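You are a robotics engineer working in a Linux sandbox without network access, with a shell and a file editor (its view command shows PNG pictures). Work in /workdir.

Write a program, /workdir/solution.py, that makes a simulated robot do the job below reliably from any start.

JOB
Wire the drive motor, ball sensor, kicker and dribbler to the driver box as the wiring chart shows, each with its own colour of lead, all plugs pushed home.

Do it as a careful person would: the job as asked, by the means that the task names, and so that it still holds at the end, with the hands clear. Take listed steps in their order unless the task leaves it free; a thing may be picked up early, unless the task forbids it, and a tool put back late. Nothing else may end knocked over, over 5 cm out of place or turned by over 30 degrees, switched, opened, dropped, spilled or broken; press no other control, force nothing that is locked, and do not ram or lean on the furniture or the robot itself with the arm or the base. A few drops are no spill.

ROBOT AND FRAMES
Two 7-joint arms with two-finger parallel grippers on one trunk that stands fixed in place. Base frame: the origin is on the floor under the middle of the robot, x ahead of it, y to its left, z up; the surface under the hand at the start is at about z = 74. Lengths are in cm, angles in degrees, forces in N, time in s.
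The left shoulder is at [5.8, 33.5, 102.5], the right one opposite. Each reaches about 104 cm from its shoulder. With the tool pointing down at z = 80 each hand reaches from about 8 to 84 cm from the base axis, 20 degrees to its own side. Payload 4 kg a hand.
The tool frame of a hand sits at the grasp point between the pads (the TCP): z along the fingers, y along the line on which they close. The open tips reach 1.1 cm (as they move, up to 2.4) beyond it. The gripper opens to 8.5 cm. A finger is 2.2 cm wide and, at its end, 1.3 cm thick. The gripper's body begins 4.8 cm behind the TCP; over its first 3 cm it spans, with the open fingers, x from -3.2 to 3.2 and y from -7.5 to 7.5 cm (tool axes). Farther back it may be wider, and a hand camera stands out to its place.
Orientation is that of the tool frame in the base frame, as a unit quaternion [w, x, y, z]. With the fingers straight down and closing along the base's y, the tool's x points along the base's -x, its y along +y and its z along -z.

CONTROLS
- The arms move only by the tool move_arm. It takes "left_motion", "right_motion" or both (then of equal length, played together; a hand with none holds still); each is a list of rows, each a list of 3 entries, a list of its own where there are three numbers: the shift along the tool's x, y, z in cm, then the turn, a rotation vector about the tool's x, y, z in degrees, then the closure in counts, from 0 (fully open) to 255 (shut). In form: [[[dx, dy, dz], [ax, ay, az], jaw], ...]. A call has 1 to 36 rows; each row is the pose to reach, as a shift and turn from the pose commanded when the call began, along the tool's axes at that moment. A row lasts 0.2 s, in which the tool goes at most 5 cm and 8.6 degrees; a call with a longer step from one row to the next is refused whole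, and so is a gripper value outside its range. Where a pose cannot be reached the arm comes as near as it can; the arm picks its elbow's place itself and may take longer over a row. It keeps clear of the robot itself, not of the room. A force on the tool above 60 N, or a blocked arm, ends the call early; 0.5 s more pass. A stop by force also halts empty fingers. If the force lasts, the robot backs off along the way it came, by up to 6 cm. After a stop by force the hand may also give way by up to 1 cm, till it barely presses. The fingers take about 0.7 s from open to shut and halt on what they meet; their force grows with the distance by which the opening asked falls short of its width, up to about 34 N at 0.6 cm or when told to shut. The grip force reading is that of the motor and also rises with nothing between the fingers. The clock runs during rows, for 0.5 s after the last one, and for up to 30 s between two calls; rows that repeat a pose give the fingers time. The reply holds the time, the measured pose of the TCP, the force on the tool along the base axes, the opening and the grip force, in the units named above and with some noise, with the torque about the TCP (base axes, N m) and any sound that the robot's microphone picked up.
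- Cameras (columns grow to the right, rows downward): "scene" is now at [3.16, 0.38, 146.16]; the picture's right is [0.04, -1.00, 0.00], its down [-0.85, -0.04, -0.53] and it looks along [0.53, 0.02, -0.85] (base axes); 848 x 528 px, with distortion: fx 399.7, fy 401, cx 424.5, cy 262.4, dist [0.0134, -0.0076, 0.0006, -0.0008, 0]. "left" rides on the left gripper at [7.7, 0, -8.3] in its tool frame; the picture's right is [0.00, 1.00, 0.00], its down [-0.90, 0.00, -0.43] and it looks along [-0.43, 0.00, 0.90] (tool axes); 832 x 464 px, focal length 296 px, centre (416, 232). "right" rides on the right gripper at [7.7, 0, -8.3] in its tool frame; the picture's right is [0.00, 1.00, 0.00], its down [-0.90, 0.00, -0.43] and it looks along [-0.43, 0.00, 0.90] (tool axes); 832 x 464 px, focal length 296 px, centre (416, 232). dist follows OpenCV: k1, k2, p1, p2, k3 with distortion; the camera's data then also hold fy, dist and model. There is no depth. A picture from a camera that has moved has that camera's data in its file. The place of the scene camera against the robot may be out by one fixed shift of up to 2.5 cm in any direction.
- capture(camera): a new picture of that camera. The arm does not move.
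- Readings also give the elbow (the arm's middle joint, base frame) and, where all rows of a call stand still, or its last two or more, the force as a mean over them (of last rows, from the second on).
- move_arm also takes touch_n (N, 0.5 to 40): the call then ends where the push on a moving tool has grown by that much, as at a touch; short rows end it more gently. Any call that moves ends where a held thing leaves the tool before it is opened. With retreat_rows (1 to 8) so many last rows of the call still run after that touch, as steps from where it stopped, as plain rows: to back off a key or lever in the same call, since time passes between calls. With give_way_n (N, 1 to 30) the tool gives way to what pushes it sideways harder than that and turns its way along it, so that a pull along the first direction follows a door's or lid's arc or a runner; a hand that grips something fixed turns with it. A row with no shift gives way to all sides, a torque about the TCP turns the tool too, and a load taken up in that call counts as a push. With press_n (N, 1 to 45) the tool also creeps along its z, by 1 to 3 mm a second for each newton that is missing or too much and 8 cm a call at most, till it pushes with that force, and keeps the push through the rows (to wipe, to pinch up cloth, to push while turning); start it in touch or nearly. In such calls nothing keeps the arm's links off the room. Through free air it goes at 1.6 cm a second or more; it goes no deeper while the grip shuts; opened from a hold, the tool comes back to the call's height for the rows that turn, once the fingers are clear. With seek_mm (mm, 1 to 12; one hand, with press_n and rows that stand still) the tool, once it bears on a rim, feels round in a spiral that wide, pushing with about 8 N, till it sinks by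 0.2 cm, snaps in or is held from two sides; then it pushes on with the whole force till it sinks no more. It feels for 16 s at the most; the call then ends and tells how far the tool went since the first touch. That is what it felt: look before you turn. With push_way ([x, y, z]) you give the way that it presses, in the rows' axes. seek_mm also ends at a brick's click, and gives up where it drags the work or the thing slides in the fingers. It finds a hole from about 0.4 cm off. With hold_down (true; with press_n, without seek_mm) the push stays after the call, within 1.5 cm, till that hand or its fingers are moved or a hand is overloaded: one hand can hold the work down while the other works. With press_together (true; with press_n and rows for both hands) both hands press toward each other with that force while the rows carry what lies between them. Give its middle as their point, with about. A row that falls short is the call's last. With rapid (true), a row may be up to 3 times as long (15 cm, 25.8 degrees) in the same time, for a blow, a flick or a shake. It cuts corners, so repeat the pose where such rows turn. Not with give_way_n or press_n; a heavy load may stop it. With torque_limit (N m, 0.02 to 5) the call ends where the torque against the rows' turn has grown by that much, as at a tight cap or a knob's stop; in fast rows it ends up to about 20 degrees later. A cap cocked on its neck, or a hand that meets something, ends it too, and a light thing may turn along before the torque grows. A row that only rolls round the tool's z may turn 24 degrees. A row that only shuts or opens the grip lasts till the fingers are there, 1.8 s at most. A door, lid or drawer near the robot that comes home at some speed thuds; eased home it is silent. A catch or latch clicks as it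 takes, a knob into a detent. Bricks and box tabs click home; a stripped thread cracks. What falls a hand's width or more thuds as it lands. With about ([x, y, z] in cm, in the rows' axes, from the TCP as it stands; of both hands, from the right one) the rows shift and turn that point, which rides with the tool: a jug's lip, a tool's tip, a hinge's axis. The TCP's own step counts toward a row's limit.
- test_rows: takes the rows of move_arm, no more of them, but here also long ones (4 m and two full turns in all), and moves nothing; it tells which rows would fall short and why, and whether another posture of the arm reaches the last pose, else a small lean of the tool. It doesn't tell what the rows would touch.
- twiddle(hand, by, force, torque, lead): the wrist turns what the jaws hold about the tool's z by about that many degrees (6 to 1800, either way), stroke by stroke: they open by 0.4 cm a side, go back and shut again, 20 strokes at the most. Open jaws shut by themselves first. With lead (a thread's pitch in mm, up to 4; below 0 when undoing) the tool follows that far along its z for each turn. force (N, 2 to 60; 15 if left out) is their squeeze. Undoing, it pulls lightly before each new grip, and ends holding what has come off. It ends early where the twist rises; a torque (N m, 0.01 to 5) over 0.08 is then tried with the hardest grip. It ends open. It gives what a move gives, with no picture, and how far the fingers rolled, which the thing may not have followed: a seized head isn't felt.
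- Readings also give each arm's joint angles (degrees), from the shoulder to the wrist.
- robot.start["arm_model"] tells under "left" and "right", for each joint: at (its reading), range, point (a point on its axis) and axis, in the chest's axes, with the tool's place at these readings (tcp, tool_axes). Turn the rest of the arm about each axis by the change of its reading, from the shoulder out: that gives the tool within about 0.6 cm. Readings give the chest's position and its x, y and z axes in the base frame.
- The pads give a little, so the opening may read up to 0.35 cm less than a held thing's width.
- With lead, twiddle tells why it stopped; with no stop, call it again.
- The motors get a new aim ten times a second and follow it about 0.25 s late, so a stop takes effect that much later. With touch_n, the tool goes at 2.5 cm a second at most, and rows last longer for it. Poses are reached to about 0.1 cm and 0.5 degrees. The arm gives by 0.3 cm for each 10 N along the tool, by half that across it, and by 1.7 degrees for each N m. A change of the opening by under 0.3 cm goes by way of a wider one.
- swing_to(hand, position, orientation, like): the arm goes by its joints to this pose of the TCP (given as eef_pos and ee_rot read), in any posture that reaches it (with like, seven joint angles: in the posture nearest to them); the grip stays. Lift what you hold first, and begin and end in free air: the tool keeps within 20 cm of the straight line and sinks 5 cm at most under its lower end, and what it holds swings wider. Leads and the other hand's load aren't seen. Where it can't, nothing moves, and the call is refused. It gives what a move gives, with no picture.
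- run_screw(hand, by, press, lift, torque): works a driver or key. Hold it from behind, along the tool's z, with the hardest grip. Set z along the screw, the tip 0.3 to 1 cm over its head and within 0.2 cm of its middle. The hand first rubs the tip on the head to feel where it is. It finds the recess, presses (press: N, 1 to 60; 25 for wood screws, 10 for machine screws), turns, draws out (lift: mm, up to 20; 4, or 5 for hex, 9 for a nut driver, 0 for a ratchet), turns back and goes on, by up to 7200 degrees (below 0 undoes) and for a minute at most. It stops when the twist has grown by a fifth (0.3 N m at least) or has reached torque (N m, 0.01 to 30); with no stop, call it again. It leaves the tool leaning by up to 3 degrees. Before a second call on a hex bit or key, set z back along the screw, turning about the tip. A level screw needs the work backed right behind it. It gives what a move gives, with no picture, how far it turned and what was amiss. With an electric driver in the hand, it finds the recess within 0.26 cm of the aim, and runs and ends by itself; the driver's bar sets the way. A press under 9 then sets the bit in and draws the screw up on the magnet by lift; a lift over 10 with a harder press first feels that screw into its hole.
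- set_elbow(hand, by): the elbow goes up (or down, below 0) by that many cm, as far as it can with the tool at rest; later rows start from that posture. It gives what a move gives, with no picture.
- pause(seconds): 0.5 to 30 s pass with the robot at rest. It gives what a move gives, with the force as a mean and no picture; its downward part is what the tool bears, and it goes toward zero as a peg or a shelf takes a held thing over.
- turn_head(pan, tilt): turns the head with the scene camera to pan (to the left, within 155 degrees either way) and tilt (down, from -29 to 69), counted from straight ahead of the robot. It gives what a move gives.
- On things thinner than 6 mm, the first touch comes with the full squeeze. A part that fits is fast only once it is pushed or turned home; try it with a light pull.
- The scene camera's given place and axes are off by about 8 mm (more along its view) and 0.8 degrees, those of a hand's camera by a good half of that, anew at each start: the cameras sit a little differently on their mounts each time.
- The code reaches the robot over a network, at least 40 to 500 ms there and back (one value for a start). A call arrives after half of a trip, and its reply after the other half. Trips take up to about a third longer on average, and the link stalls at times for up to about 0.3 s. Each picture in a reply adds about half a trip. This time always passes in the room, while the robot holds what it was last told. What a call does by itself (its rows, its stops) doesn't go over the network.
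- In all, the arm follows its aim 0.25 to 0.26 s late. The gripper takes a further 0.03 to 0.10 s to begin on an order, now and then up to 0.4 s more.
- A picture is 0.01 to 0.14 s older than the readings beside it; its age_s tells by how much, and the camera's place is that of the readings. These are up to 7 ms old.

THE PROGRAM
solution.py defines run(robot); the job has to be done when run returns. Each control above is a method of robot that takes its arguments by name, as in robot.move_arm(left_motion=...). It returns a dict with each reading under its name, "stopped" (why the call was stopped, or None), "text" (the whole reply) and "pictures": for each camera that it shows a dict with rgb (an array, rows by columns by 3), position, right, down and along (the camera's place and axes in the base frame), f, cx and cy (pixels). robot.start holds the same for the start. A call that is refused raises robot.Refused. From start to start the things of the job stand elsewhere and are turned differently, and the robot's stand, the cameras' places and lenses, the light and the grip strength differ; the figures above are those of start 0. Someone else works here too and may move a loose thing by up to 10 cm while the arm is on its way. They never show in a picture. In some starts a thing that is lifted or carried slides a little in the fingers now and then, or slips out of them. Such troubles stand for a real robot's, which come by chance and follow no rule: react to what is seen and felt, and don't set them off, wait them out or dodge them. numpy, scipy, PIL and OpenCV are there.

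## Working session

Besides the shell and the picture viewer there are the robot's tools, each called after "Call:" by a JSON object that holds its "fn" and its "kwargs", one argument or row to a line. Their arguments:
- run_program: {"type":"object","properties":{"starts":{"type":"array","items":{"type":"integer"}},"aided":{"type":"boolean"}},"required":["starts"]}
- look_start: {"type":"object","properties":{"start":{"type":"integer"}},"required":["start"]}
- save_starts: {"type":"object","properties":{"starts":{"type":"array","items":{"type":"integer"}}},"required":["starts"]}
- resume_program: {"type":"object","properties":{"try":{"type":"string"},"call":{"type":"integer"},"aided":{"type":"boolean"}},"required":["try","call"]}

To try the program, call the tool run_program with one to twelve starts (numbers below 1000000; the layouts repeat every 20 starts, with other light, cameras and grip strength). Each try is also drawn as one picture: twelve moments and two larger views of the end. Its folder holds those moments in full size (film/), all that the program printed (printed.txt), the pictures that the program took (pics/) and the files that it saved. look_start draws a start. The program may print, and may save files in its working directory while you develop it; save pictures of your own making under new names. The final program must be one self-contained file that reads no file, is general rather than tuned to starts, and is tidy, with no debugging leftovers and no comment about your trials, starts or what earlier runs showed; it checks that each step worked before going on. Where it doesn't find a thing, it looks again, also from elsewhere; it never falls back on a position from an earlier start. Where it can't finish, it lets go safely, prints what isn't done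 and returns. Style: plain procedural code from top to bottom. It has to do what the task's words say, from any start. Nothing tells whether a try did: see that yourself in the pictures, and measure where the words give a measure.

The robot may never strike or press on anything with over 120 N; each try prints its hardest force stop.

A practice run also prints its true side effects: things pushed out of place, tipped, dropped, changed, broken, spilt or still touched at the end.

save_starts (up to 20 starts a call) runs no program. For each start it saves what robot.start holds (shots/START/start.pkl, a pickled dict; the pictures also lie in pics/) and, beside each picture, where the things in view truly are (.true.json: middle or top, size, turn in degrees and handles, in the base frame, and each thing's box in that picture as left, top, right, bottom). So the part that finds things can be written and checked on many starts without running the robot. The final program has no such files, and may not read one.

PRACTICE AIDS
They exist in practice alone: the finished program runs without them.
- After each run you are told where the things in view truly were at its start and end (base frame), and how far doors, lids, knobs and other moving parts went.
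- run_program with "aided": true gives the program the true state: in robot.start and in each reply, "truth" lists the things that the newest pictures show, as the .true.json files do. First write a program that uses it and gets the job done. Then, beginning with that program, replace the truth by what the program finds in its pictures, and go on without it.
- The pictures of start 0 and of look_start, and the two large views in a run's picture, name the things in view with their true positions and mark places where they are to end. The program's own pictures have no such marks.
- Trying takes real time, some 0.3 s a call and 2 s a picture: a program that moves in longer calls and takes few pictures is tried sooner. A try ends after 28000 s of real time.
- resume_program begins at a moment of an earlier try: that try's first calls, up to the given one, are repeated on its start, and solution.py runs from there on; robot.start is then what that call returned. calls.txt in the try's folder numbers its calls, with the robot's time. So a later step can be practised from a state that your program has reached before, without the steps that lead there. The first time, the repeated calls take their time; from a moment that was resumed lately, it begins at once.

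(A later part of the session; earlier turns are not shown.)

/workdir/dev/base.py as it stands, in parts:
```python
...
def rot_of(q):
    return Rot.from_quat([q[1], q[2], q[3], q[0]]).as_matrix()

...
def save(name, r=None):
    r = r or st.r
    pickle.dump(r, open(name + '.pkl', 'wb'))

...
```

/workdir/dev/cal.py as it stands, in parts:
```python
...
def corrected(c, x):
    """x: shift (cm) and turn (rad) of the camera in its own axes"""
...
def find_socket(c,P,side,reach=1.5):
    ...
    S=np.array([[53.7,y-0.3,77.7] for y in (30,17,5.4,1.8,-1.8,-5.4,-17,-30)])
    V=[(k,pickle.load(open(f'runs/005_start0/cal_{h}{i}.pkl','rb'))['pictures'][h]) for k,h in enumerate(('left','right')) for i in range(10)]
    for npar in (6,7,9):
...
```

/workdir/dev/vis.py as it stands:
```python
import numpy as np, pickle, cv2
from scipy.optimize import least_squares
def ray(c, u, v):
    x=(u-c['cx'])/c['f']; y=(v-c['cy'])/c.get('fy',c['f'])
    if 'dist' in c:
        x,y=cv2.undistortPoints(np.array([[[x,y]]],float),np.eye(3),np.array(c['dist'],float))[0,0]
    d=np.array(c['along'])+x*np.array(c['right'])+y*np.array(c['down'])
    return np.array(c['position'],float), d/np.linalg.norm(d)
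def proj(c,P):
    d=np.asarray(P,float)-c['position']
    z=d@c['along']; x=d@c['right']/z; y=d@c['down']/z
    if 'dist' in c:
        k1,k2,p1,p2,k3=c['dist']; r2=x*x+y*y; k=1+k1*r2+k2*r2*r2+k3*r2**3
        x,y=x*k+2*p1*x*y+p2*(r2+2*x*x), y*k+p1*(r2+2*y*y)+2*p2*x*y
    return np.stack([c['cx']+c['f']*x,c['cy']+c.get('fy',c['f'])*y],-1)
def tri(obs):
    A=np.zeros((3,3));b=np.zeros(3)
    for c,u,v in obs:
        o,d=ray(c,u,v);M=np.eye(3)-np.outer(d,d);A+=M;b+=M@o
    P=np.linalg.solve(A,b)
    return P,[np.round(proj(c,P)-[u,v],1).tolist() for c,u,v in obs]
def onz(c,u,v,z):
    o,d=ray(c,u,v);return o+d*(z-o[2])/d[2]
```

Call:
{"fn": "resume_program", "kwargs": {
  "try": "runs/005_start0",
  "call": 6,
  "aided": true
}}

```text
start 0: the program ran to its end; ended at 110 s after 57 calls; force stops 0; side effects: none; picture: runs/006_start0/film.png
truly, at the start (base frame, cm): red lead middle [32.9, 18.1, 74.3]; red plug middle [31.0, 5.3, 74.7], turned 102.0 degrees; red plug middle [36.2, 5.6, 74.7], turned 50.0 degrees; yellow lead middle [39.9, -27.3, 74.4]; yellow plug middle [41.5, -14.2, 74.7], turned -110.0 degrees; yellow plug middle [46.5, -15.8, 74.7], turned 178.0 degrees; blue lead middle [45.1, 20.0, 74.3]; blue plug middle [46.4, 7.1, 74.7], turned -179.0 degrees; blue plug middle [51.4, 8.6, 74.7], turned 164.0 degrees; green lead middle [40.6, -13.1, 74.3]; green plug middle [40.4, -0.1, 74.7], turned 121.0 degrees; green plug middle [45.5, -1.1, 74.7], turned 90.0 degrees; wiring chart middle [74.7, -3.2, 87.3], turned -88.0 degrees
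truly, at the end (base frame, cm): red lead middle [37.7, 17.7, 75.2]; red plug middle [35.1, -3.3, 74.7], turned 21.0 degrees; red plug middle [52.6, 30.0, 78.3], turned 95.0 degrees; yellow lead middle [39.9, -27.3, 74.4]; yellow plug middle [41.5, -14.2, 74.7], turned -110.0 degrees; yellow plug middle [46.5, -15.8, 74.7], turned 178.0 degrees; blue lead middle [40.9, -5.2, 75.6]; blue plug middle [52.5, -17.0, 78.3], turned 19.0 degrees; blue plug middle [51.8, 7.8, 74.7], turned 163.0 degrees; green lead middle [40.6, -13.1, 74.3]; green plug middle [40.4, -0.1, 74.7], turned -14.0 degrees; green plug middle [45.5, -1.1, 74.7], turned 90.0 degrees
 67.8 [52.46, 30.06, 80.17] [-38.7, 66.5, -78.6, 111.1, -98.4, -68.0, -70.6] 119.99 F [-1.7, 0.6, -0.6] gap 2.66 None
clear left 69.9 [50.52, 30.06, 88.07] [-42.2, 58.8, -87.0, 109.8, -109.6, -73.1, -65.9] 124.93 F [0.5, -0.4, 0.8] gap 2.66 None
[{'name': 'red lead', 'centre': [35.0, 23.9, 75.2], 'corners': [[28.8, 26.0, 74.2], [30.9, 7.6, 74.7], [50.4, 30.1, 78.3], [31.3, 29.8, 74.3]], 'top_z': 78.3}, {'name': 'red plug', 'centre': [31.1, 5.4, 74.7], 'size': [1.4, 1.4, 4.8], 'yaw': 153.0, 'tilt': 90, 'foot_top_z': [74.0, 75.4]}, {'name': 'red plug', 'centre': [52.6, 30.0, 78.3], 'size': [1.4, 1.4, 4.8], 'yaw': 92.0, 'tilt': 90, 'foot_top_z': [77.6, 79.0]}]
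above right 78.5 [46.01, 7.45, 79.47] [29.3, 61.7, -45.4, 70.2, -131.3, -73.6, -152.0] 122.7 F [0.3, 0.4, -0.4] gap 2.99 None
down right 80.2 [46.25, 7.6, 76.6] [30.2, 64.1, -43.8, 70.3, -129.8, -71.3, -152.6] 120.92 F [0.8, -0.4, -0.6] gap 2.99 None
shut right 81.2 [46.26, 7.61, 76.72] [30.2, 64.0, -43.9, 70.3, -129.8, -71.4, -152.5] 121.36 F [-0.3, -0.2, 0.0] gap 1.36 None
33.9
[-0.15960564 -0.02326315  2.0818465 ]
up right 83.3 [46.19, 7.56, 84.81] [29.5, 57.8, -46.3, 66.9, -134.6, -79.2, -148.8] 125.34 F [-0.2, -0.3, -0.9] gap 1.36 None
carried right 86.6 [45.26, -16.85, 85.27] [-18.3, 46.4, -68.9, 115.2, -115.3, -56.2, -84.0] 131.86 F [-0.3, 0.0, 0.6] gap 1.36 None
before right 89.5 [50.47, -16.87, 80.33] [-15.3, 54.3, -62.3, 108.7, -109.1, -54.8, -81.4] 127.33 F [0.0, -0.5, -0.7] gap 1.36 None
[ 52.07531027 -16.95173685  80.30150335]
    [-1.42  0.08  0.13] [-0.7, 0.9, 0.2] [0.01, 0.03, 0.0] None []
    [-1.23  0.09  0.11] [-0.2, 0.1, -0.3] [0.02, -0.02, -0.03] None []
    [-1.04  0.09  0.01] [-0.2, -0.2, 0.5] [-0.01, 0.03, -0.03] None []
    [-0.87  0.1   0.05] [-0.8, -0.4, -0.2] [-0.02, -0.02, 0.02] None []
    [-0.76 -0.01 -0.03] [-3.0, -2.7, -2.2] [0.0, 0.13, -0.09] None []
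    [-0.68 -0.02 -0.07] [-4.7, -3.2, -1.4] [-0.06, 0.08, -0.1] None []
    [-0.55 -0.01 -0.05] [-7.2, -2.1, -0.1] [-0.04, 0.14, -0.09] None []
    [-0.5  -0.02 -0.04] [-8.9, -2.1, -1.6] [-0.06, 0.2, -0.11] None []
    [-0.41  0.   -0.02] [-11.0, -3.3, 0.4] [-0.07, 0.25, -0.12] None []
    [-0.06 -0.02 -0.05] [-9.3, -4.2, -0.1] [-0.06, 0.21, -0.08] None ['heard: snap']
open right 104.3 [52.36, -16.85, 80.44] [-15.0, 54.8, -61.4, 106.1, -109.2, -54.8, -79.5] 127.0 F [0.7, 0.7, 0.3] gap 2.69 None
clear right 106.4 [50.46, -16.89, 88.39] [-19.0, 47.4, -69.7, 104.2, -120.2, -62.0, -72.7] 131.11 F [-0.8, 0.4, -0.4] gap 2.69 None
```

```bash
cd /workdir; head -24 runs/006_start0/printed.txt | cut -c1-170; cat > dev/mont.py <<'EOF'
import sys,pickle,glob
from PIL import Image, ImageDraw
def load(f):
    if f.endswith('.pkl'):
        r=pickle.load(open(f,'rb')); return Image.fromarray(list(r['pictures'].values())[0]['rgb'])
    return Image.open(f).convert('RGB')
def mont(fs,out='v/a.png',cols=2,scale=1.0,crop=None):
    ims=[load(f) for f in fs]
    if crop: ims=[i.crop(crop) for i in ims]
    ims=[i.resize((int(i.width*scale),int(i.height*scale)),Image.LANCZOS) for i in ims]
    w=max(i.width for i in ims); h=max(i.height for i in ims)
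    W=Image.new('RGB',(cols*w,((len(ims)+cols-1)//cols)*h))
    for k,i in enumerate(ims):
        ImageDraw.Draw(i).text((3,3),'/'.join(fs[k].split('/')[-3:]),fill=(255,255,0)); W.paste(i,((k%cols)*w,(k//cols)*h))
    W.save(out)
if __name__=='__main__':
    a=sys.argv[1:]; crop=None
    if ',' in a[2]: crop=tuple(map(int,a.pop(2).split(',')))
    mont(a[2:],cols=int(a[0]),scale=float(a[1]),crop=crop)
EOF
cd /workdir; python3 dev/mont.py 2 1 runs/006_start0/{r1a,r1b,r1c,r1d,r1e,r1f,s1,s2}.pkl
```

```text
above left 41.8 [36.21, 6.18, 79.61] [-10.2, 74.1, -88.0, 119.5, -98.9, -71.0, -21.9] 114.56 F [-1.3, -0.7, -0.6] gap 2.95 None
down left 43.6 [36.14, 6.14, 76.81] [-9.1, 76.5, -84.5, 120.1, -94.9, -69.7, -23.6] 112.92 F [0.3, 0.1, 0.5] gap 2.95 None
shut left 44.6 [36.18, 6.13, 76.71] [-9.5, 76.9, -84.5, 119.9, -95.0, -69.4, -22.6] 112.98 F [-0.1, 0.8, 2.8] gap 1.38 None
33.8
[-1.70942373e-01 -1.72845831e-03  2.07175667e+00]
up left 46.8 [36.25, 6.07, 84.63] [-11.1, 69.1, -93.1, 116.6, -106.8, -73.8, -18.6] 117.96 F [0.8, 0.2, 0.2] gap 1.38 None
carried left 50.2 [44.77, 30.0, 85.4] [-44.6, 58.6, -87.5, 121.7, -106.5, -69.3, -75.4] 124.92 F [-0.3, -0.4, 0.3] gap 1.38 None
before left 53.1 [50.53, 29.99, 80.29] [-39.6, 65.7, -79.3, 114.3, -98.7, -67.8, -72.6] 120.34 F [0.4, 0.1, -0.5] gap 1.38 None
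[51.94289785 30.05272846 80.2865982 ]
    [-1.24 -0.01 -0.08] [0.2, 0.0, 0.6] [0.01, 0.0, -0.02] None []
    [-0.99  0.01 -0.14] [0.0, -0.6, 0.0] [0.0, 0.0, 0.01] None []
    [-0.85 -0.   -0.01] [-2.1, -0.4, 3.0] [-0.01, -0.02, -0.05] None []
    [-0.73  0.01 -0.03] [-2.6, 0.1, 2.1] [-0.01, -0.05, 0.03] None []
    [-0.66 -0.   -0.01] [-6.1, 0.3, 6.4] [0.03, -0.05, 0.01] None []
    [-0.46 -0.   -0.01] [-9.0, 1.4, 5.7] [0.0, -0.01, 0.03] None []
    [-0.4  -0.01  0.  ] [-11.2, 1.4, 7.8] [0.03, 0.01, 0.07] None []
    [-0.12 -0.01  0.  ] [-8.7, -0.2, 6.6] [0.01, 0.02, -0.03] None ['heard: snap']
    [ 0.04 -0.01  0.02] [-10.9, -0.7, 5.8] [0.02, 0.07, -0.02] None []
    [ 0.04 -0.    0.02] [-13.1, -1.9, 4.8] [-0.04, 0.11, -0.02] None []
open left 67.8 [52.46, 30.06, 80.17] [-38.7, 66.5, -78.6, 111.1, -98.4, -68.0, -70.6] 119.99 F [-1.7, 0.6, -0.6] gap 2.66 None
clear left 69.9 [50.52, 30.06, 88.07] [-42.2, 58.8, -87.0, 109.8, -109.6, -73.1, -65.9] 124.93 F [0.5, -0.4, 0.8] gap 2.66 None
[{'name': 'red lead', 'centre': [35.0, 23.9, 75.2], 'corners': [[28.8, 26.0, 74.2], [30.9, 7.6, 74.7], [50.4, 30.1, 78.3], [31.3, 29.8, 74.3]], 'top_z': 78.3}, {'name': '
above right 78.5 [46.01, 7.45, 79.47] [29.3, 61.7, -45.4, 70.2, -131.3, -73.6, -152.0] 122.7 F [0.3, 0.4, -0.4] gap 2.99 None
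down right 80.2 [46.25, 7.6, 76.6] [30.2, 64.1, -43.8, 70.3, -129.8, -71.3, -152.6] 120.92 F [0.8, -0.4, -0.6] gap 2.99 None
```

View /workdir/v/a.png

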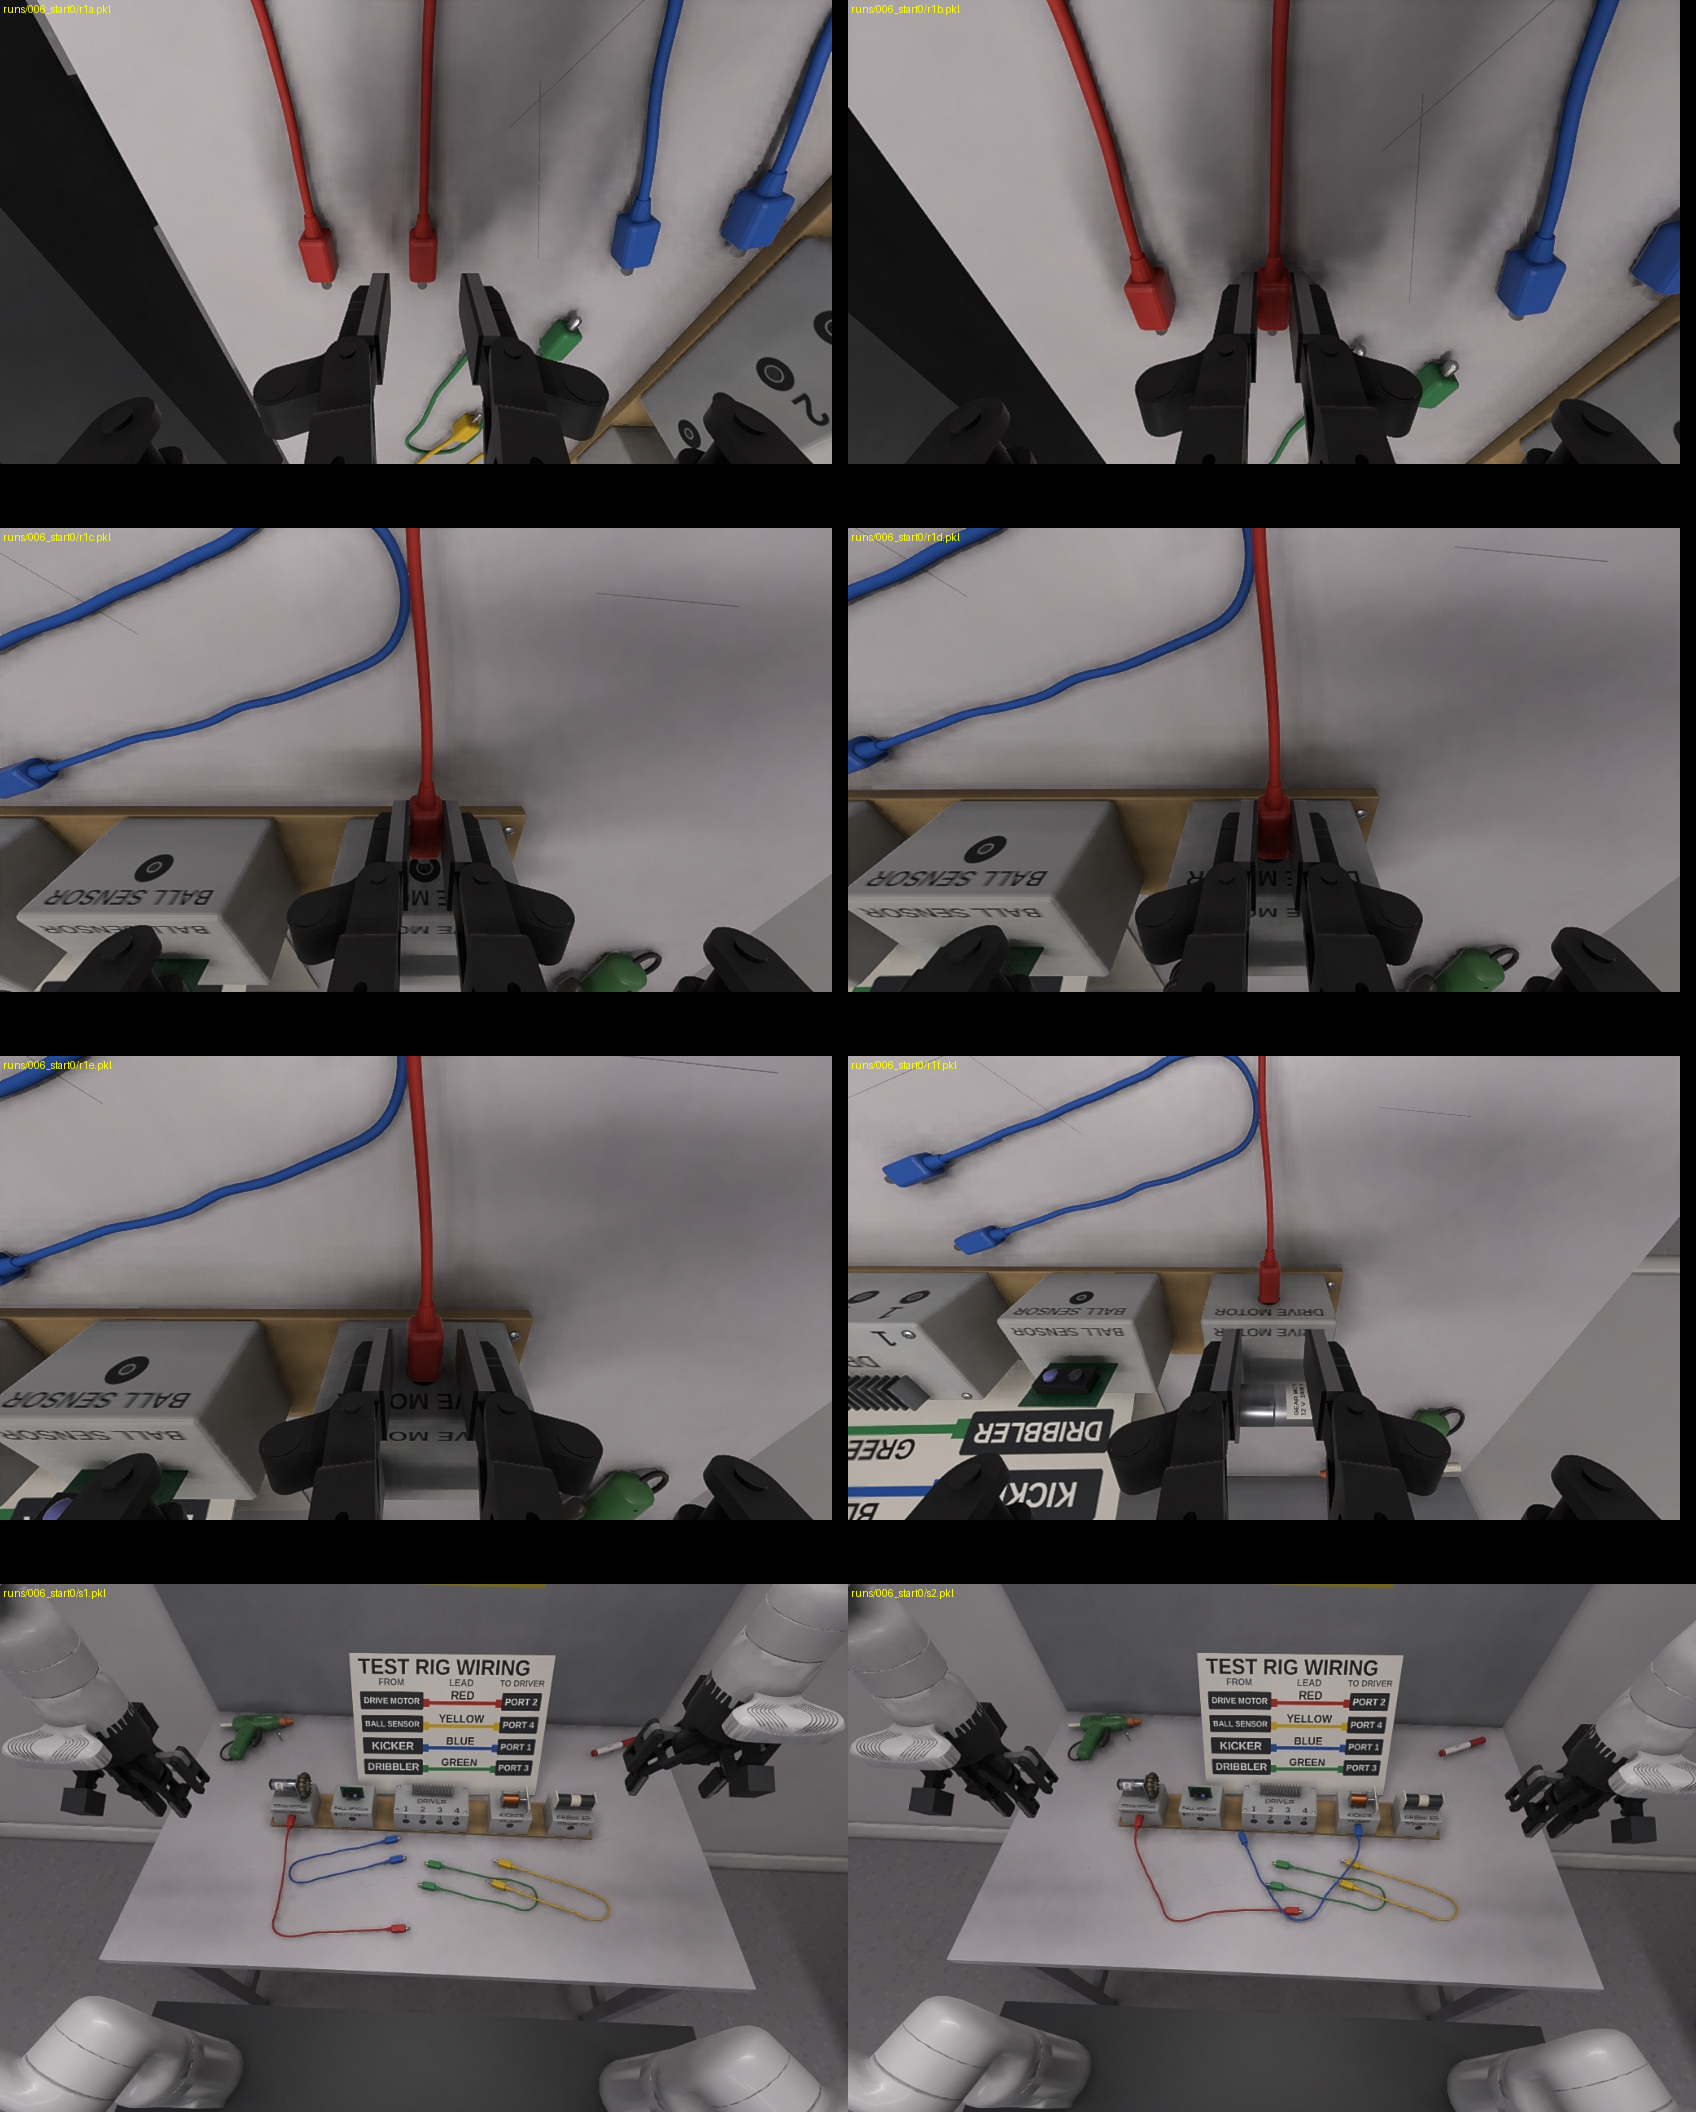

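```bash
cd /workdir; df -h . | tail -1; cat > dev/rigdim.py <<'EOF'
import sys; sys.path.insert(0,'dev')
from cal import *
from PIL import Image
CAL=np.array([[-0.496,-0.121,0.221,0.001,0.003,-0.003],[0.27,0.58,-0.053,-0.007,0.002,-0.008]])
V=[corrected(pickle.load(open(f'runs/005_start0/cal_{h}{i}.pkl','rb'))['pictures'][h],CAL[k]) for k,h in enumerate(('left','right')) for i in range(10)]
O=np.array([53.96,0.03,0])
def rect(c,f,A,B,px=0.04):
    a=np.arange(A[0],A[1],px*np.sign(A[1]-A[0])); b=np.arange(B[0],B[1],px*np.sign(B[1]-B[0]))
    aa,bb=np.meshgrid(a,b); uv=proj(c,O+f(aa,bb))
    im=cv2.remap(c['rgb'],uv[...,0].astype(np.float32),uv[...,1].astype(np.float32),cv2.INTER_CUBIC)
    im=np.clip(im*1.6,0,255).astype(np.uint8)
    for k in range(-40,100):
        if k%2: continue
        i=np.argmin(abs(a-k)); j=np.argmin(abs(b-k))
        if abs(a[i]-k)<px: im[::5,i]=(255,255,0); cv2.putText(im,str(k),(i,12),0,0.4,(255,0,0))
        if abs(b[j]-k)<px: im[j,::5]=(255,255,0); cv2.putText(im,str(k),(0,j),0,0.4,(255,0,0))
    return im
face=lambda a,b:np.stack([0*a,a,b],-1)
ims=[rect(V[1],face,(38,-10),(84,73)),rect(V[11],face,(10,-38),(84,73))]
top=lambda z:(lambda a,b:np.stack([b,a,0*a+z],-1))
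ims+=[rect(V[5],top(81.3),(38,-10),(11,-2)),rect(V[15],top(81.3),(10,-38),(11,-2))]
Image.fromarray(np.vstack([i[:,:1199] for i in ims])).save('v/a.png')
EOF
python3 dev/rigdim.py
```

```text
/dev/vda        252G  1.6G   80G   2% /
```

View /workdir/v/a.png

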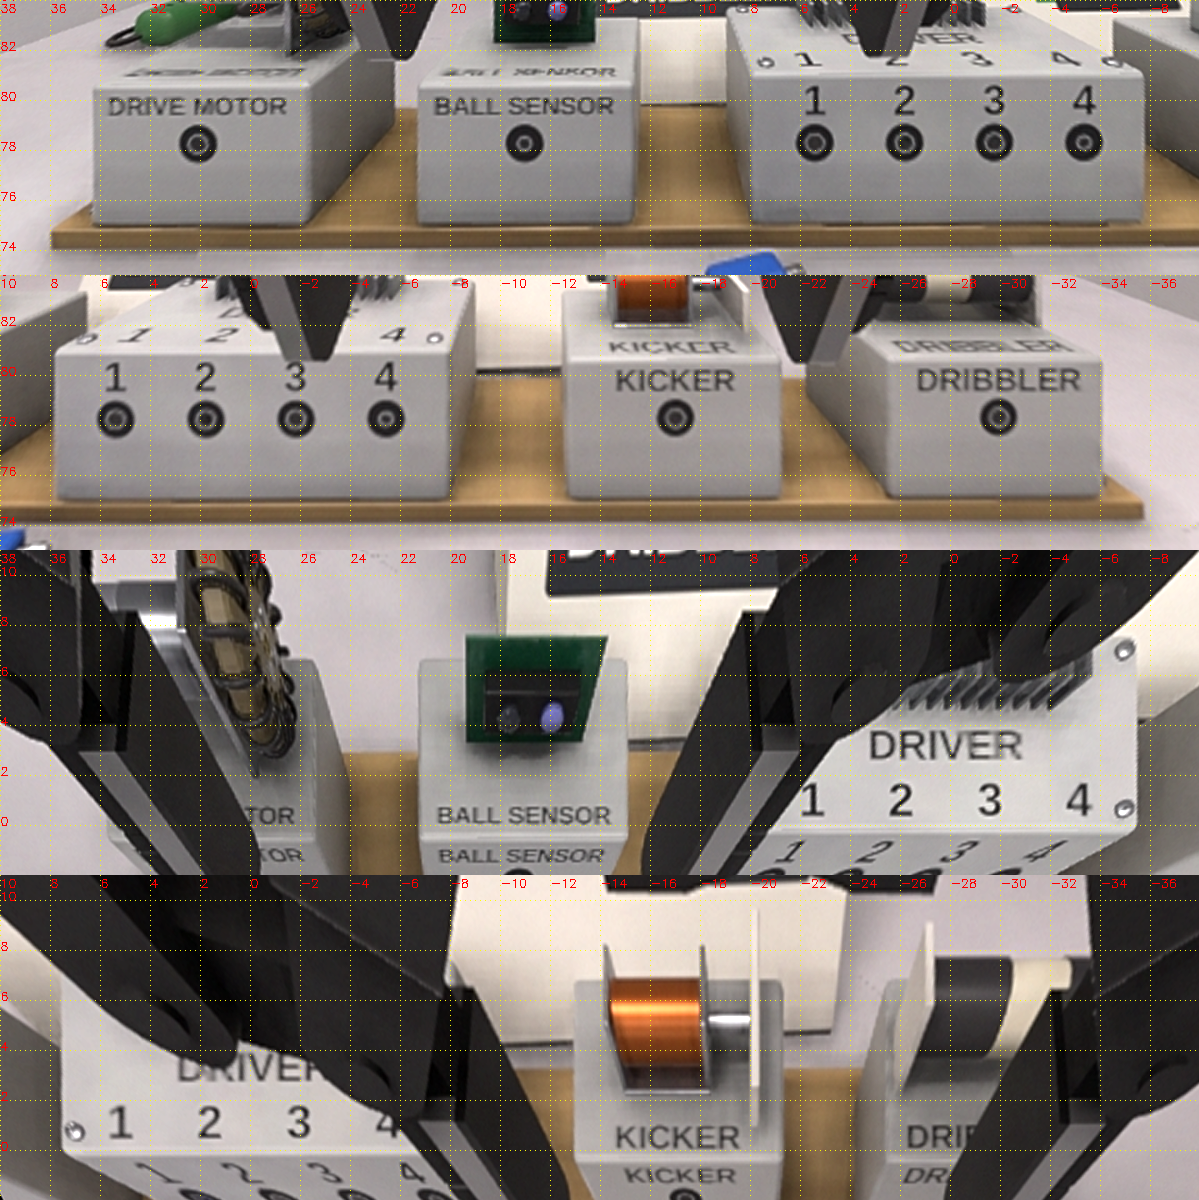

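```bash
cd /workdir; python3 - <<'EOF'
import pickle, numpy as np, cv2
from PIL import Image
fs=['r1b','r1c','r1d','r1e','b1b','b1c','b1d','b1e']
ims=[]
for f in fs:
    r=pickle.load(open(f'runs/006_start0/{f}.pkl','rb')); im=list(r['pictures'].values())[0]['rgb']
    c=im[225:360,376:466] if f[0]=='r' else im[205:340,364:454]
    c=(255*(c/255.)**0.6).astype(np.uint8)
    ims.append(cv2.resize(c,None,fx=4.5,fy=4.5,interpolation=cv2.INTER_CUBIC))
Image.fromarray(np.vstack([np.hstack(ims[:4]),np.hstack(ims[4:])])).save('v/a.png')
EOF
```

```text
(no output)
```

View /workdir/v/a.png

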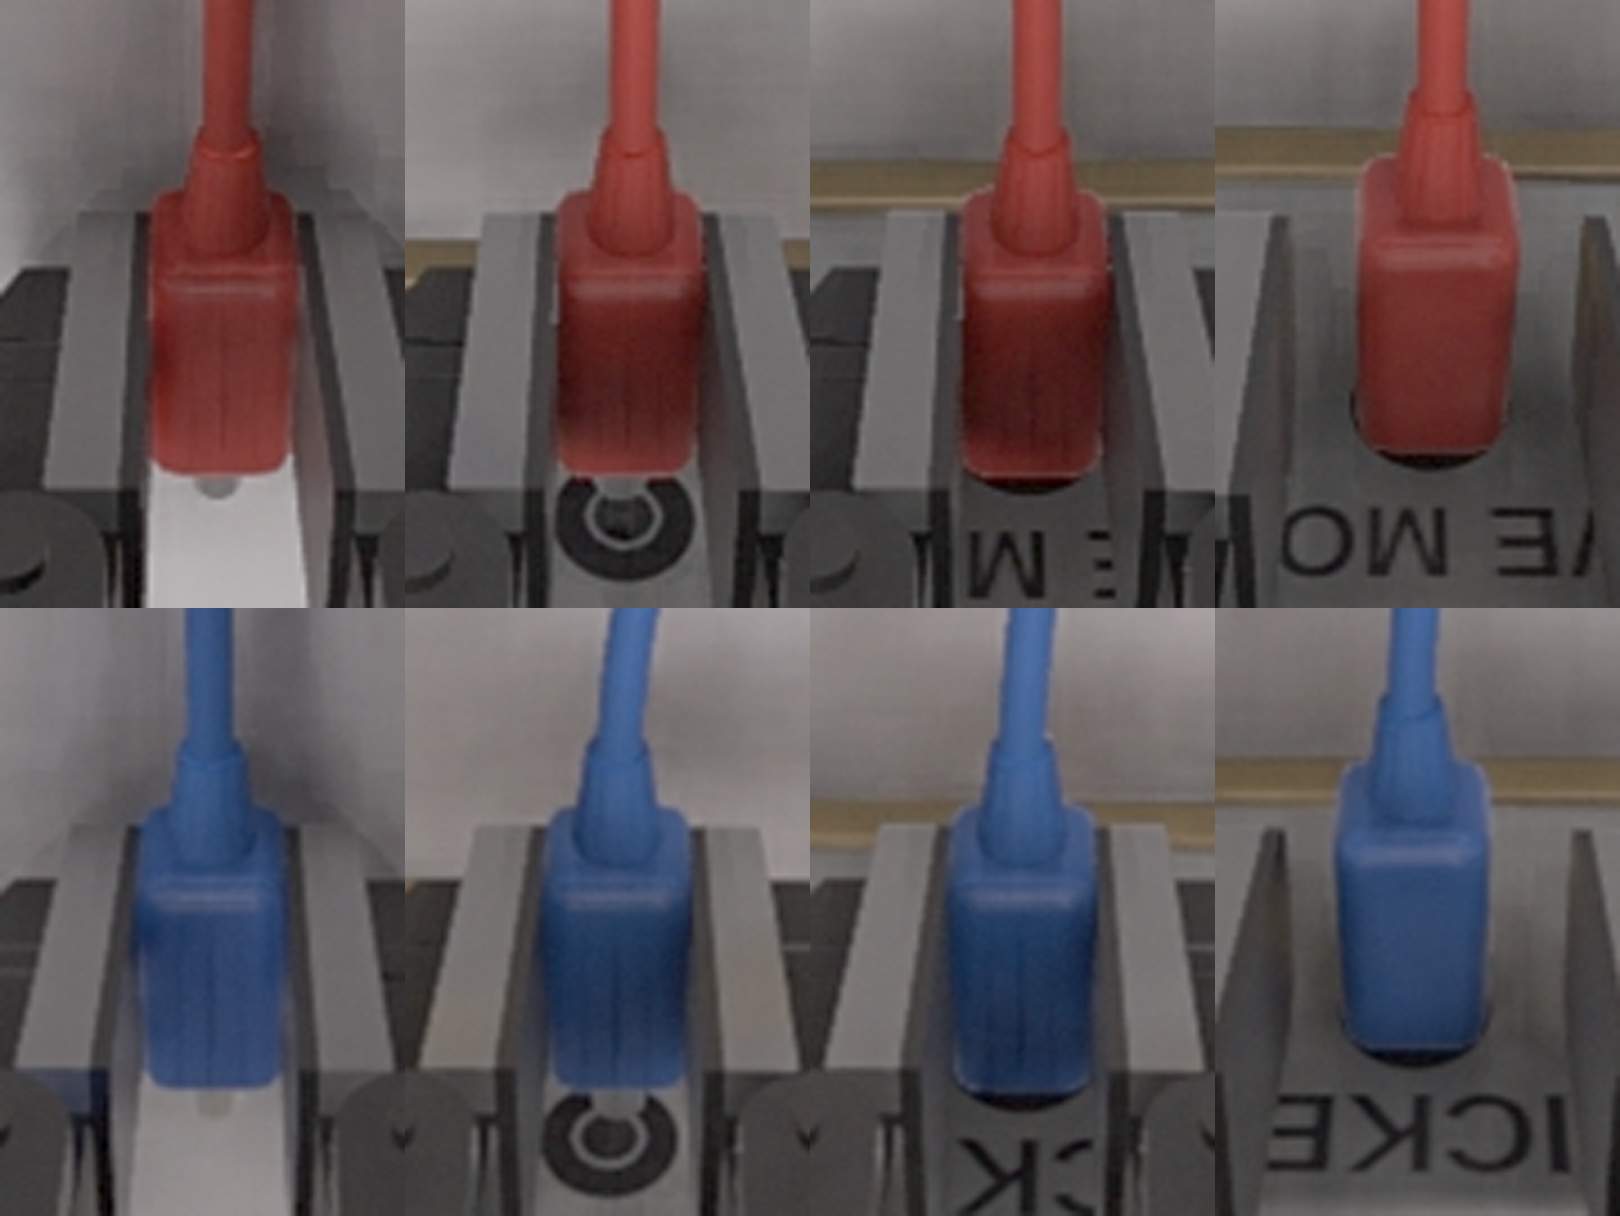

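```bash
cd /workdir; python3 - <<'EOF'
import sys; sys.path.insert(0,'dev')
from cal import *
for h in ('left','right'):
    for i in range(10):
        r=pickle.load(open(f'runs/005_start0/cal_{h}{i}.pkl','rb')); c=r['pictures'][h]; s=r['state']
        R=rot_of(s[h+'_ee_rot']); A=np.array([c['right'],c['down'],c['along']]).T
        print(h,R.T@(c['position']-s[h+'_eef_pos']),Rot.from_matrix(R.T@A).as_euler('ZYX',degrees=True),c['age_s'])
for k in range(0,20,3):
    s=pickle.load(open(f'shots/{k}/start.pkl','rb'))
    for h in ('left','right'):
        c=s['pictures'][h];R=rot_of(s[h+'_ee_rot']); A=np.array([c['right'],c['down'],c['along']]).T
        print(k,h,R.T@(c['position']-s[h+'_eef_pos']),Rot.from_matrix(R.T@A).as_euler('ZYX',degrees=True),s[h+'_ee_rot'],s[h+'_joint angles'])
EOF
```

```text
left [ 7.75   0.069 -8.311] [ 89.936  -0.132 -25.475] 0.109
left [ 7.71   0.116 -8.324] [ 89.908  -0.119 -25.417] 0.115
left [ 7.72   0.125 -8.306] [ 90.016  -0.129 -25.339] 0.112
left [ 7.779  0.06  -8.342] [ 90.061  -0.119 -25.544] 0.095
left [ 7.664  0.079 -8.282] [ 89.936  -0.015 -25.451] 0.089
left [ 7.71   0.05  -8.331] [ 89.963  -0.107 -25.345] 0.091
left [ 7.709  0.081 -8.331] [ 89.916  -0.013 -25.424] 0.11
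left [ 7.789  0.073 -8.303] [ 90.076  -0.131 -25.526] 0.105
left [ 7.753  0.1   -8.311] [ 89.978  -0.088 -25.497] 0.097
left [ 7.731  0.116 -8.324] [ 89.982  -0.14  -25.472] 0.113
right [ 7.657 -0.094 -8.221] [ 90.028  -0.083 -25.414] 0.094
right [ 7.69  -0.074 -8.197] [ 89.886  -0.154 -25.379] 0.091
right [ 7.692 -0.08  -8.218] [ 89.992  -0.087 -25.427] 0.108
right [ 7.737 -0.092 -8.235] [ 90.05   -0.083 -25.394] 0.094
right [ 7.639 -0.05  -8.223] [ 89.997  -0.079 -25.455] 0.118
right [ 7.666 -0.069 -8.227] [ 90.016  -0.067 -25.461] 0.113
right [ 7.701 -0.091 -8.202] [ 89.944  -0.057 -25.367] 0.089
right [ 7.733 -0.094 -8.235] [ 90.033  -0.023 -25.38 ] 0.091
right [ 7.72  -0.121 -8.19 ] [ 89.906  -0.016 -25.409] 0.093
right [ 7.661 -0.088 -8.239] [ 90.033  -0.073 -25.394] 0.089
0 left [ 7.76   0.096 -8.29 ] [ 90.065  -0.071 -25.443] [0.0, -0.001, 1.0, 0.0] [-25.1, 34.5, -68.9, 80.8, 32.0, 86.0, 137.7]
0 right [ 7.67 -0.11 -8.21] [ 90.001  -0.069 -25.463] [0.0, 0.0, 1.0, 0.0] [-24.6, 29.4, -60.8, 81.6, 25.5, 83.6, 144.3]
3 left [ 7.57  0.02 -8.31] [ 89.872   0.026 -25.52 ] [0.0, 0.0, 1.0, 0.0] [15.3, 34.9, -25.9, 58.9, 14.5, 89.0, 142.7]
3 right [ 7.774 -0.024 -8.216] [ 89.973   0.016 -25.477] [0.001, -0.001, 1.0, 0.0] [51.2, 23.8, 82.3, 91.7, -23.6, 85.3, -147.5]
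6 left [ 7.81  0.06 -8.16] [ 89.941   0.034 -25.461] [0.0, 0.0, 1.0, 0.0] [-5.0, 14.6, -35.2, 89.1, 8.5, 79.0, 148.9]
6 right [ 7.55 -0.05 -8.17] [ 89.949   0.064 -25.512] [0.0, 0.0, 1.0, 0.0] [-22.9, 29.4, -58.8, 81.7, 25.0, 82.8, 144.4]
9 left [ 7.66  0.08 -8.31] [ 89.868   0.015 -25.399] [0.0, 0.0, 1.0, 0.0] [-33.6, 25.0, -63.1, 83.8, 22.2, 84.7, 150.7]
9 right [ 7.69 -0.13 -8.23] [ 89.874  -0.013 -25.379] [0.0, 0.0, 1.0, 0.0] [6.4, 19.9, -32.6, 75.7, 10.5, 87.4, 142.1]
12 left [ 7.6  -0.1  -8.31] [ 90.023  -0.142 -25.435] [0.0, 0.0, 1.0, 0.0] [9.6, 16.9, -24.6, 73.5, 6.9, 91.0, 146.9]
12 right [ 7.814  0.08  -8.206] [ 90.05   -0.091 -25.413] [0.001, 0.0, 1.0, 0.0] [-23.1, 31.8, -63.5, 79.7, 28.2, 85.3, 141.0]
15 left [ 7.74 -0.14 -8.29] [ 90.001  -0.005 -25.455] [0.0, 0.0, 1.0, 0.0] [6.4, 15.5, -26.2, 75.8, 6.8, 90.2, 148.3]
15 right [ 7.674  0.12  -8.235] [ 90.023  -0.007 -25.405] [0.001, 0.0, 1.0, 0.0] [-27.9, 30.3, -64.9, 83.0, 27.5, 83.7, 143.1]
18 left [ 7.56 -0.02 -8.29] [ 89.983  -0.031 -25.543] [0.0, 0.0, 1.0, 0.0] [0.3, 30.0, -34.8, 74.5, 16.8, 80.5, 145.8]
18 right [ 7.76 -0.04 -8.09] [ 90.02    0.017 -25.568] [0.0, 0.0, 1.0, 0.0] [-33.0, 34.1, -75.2, 83.5, 32.9, 87.2, 138.9]
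```

```bash
cd /workdir; cat > dev/cal2.py <<'EOF'
import sys; sys.path.insert(0,'dev')
from cal import *
for h,cal0 in (('left',[-0.496,-0.121,0.221,0.001,0.003,-0.003]),('right',[0.27,0.58,-0.053,-0.007,0.002,-0.008])):
  for half in (0,-0.5):
    S=np.array([[53.96,y+0.03,78.28] for y in (30,17,5.4,1.8,-1.8,-5.4,-17,-30)])
    V=[pickle.load(open(f'runs/005_start0/cal_{h}{i}.pkl','rb'))['pictures'][h] for i in range(10)]
    for c in V: c['cx']+=half; c['cy']+=half
    obs=[]
    for vi,c in enumerate(V):
        for j in range(8):
            f=find_socket(corrected(c,np.array(cal0)),S[j],np.array([0,1.,0]),0.5)
            if f and f[3]<0.04: obs.append((vi,j,f))
    def res(x):
        P=x[6:].reshape(8,3); cs=[corrected(c,x[:6]) for c in V]
        return np.r_[np.concatenate([proj(cs[vi],P[j])-f[0] for vi,j,f in obs]),0.01*(P-S).ravel()]
    sol=least_squares(res,np.r_[cal0,S.ravel()],loss='soft_l1',f_scale=0.3)
    r=sol.fun[:-24].reshape(-1,2)
    print(h,half,len(obs),'rms',np.sqrt((r**2).mean(0)),sol.x[:6]); print(sol.x[6:].reshape(8,3).T)
    if half: print(np.array([r[[i for i,o in enumerate(obs) if o[0]==vi]].mean(0) for vi in range(10)]).T)
EOF
python3 dev/cal2.py
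```

```text
left 0 51 rms [0.227 0.184] [-0.419 -0.079  0.182  0.002  0.002 -0.003]
[[ 53.888  53.899  53.916  53.919  53.918  53.877  53.96   53.974]
 [ 30.089  17.079   5.481   1.884  -1.708  -5.27  -16.922 -29.968]
 [ 78.325  78.344  78.344  78.35   78.357  78.38   78.344  78.292]]
left -0.5 51 rms [0.198 0.166] [-0.44  -0.086  0.18   0.003  0.001 -0.002]
[[ 53.897  53.9    53.917  53.917  53.915  53.901  53.949  53.96 ]
 [ 30.083  17.074   5.474   1.877  -1.716  -5.296 -16.927 -29.98 ]
 [ 78.314  78.339  78.337  78.347  78.356  78.365  78.345  78.297]]
[[ 0.076 -0.302  0.158  0.046  0.024  0.245 -0.026 -0.011 -0.213  0.125]
 [ 0.17  -0.111  0.086 -0.125  0.033 -0.146 -0.278  0.028  0.233  0.032]]
right 0 51 rms [0.296 0.146] [ 0.155  0.547  0.069 -0.005  0.001 -0.006]
[[ 54.028  54.018  54.039  54.01   54.018  54.03   54.059  54.035]
 [ 29.908  16.875   5.278   1.665  -1.93   -5.519 -17.107 -30.079]
 [ 78.132  78.168  78.146  78.171  78.162  78.154  78.14   78.152]]
right -0.5 51 rms [0.216 0.123] [ 0.142  0.541  0.054 -0.004  0.    -0.006]
[[ 54.037  54.019  54.039  54.016  54.021  54.029  54.052  54.03 ]
 [ 29.897  16.868   5.282   1.667  -1.929  -5.521 -17.109 -30.091]
 [ 78.123  78.16   78.14   78.164  78.16   78.155  78.146  78.165]]
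[[ 0.068  0.073  0.051 -0.016  0.186  0.024 -0.13   0.128 -0.279 -0.089]
 [ 0.016  0.137  0.148  0.01  -0.204 -0.05   0.036  0.032 -0.031 -0.113]]
```

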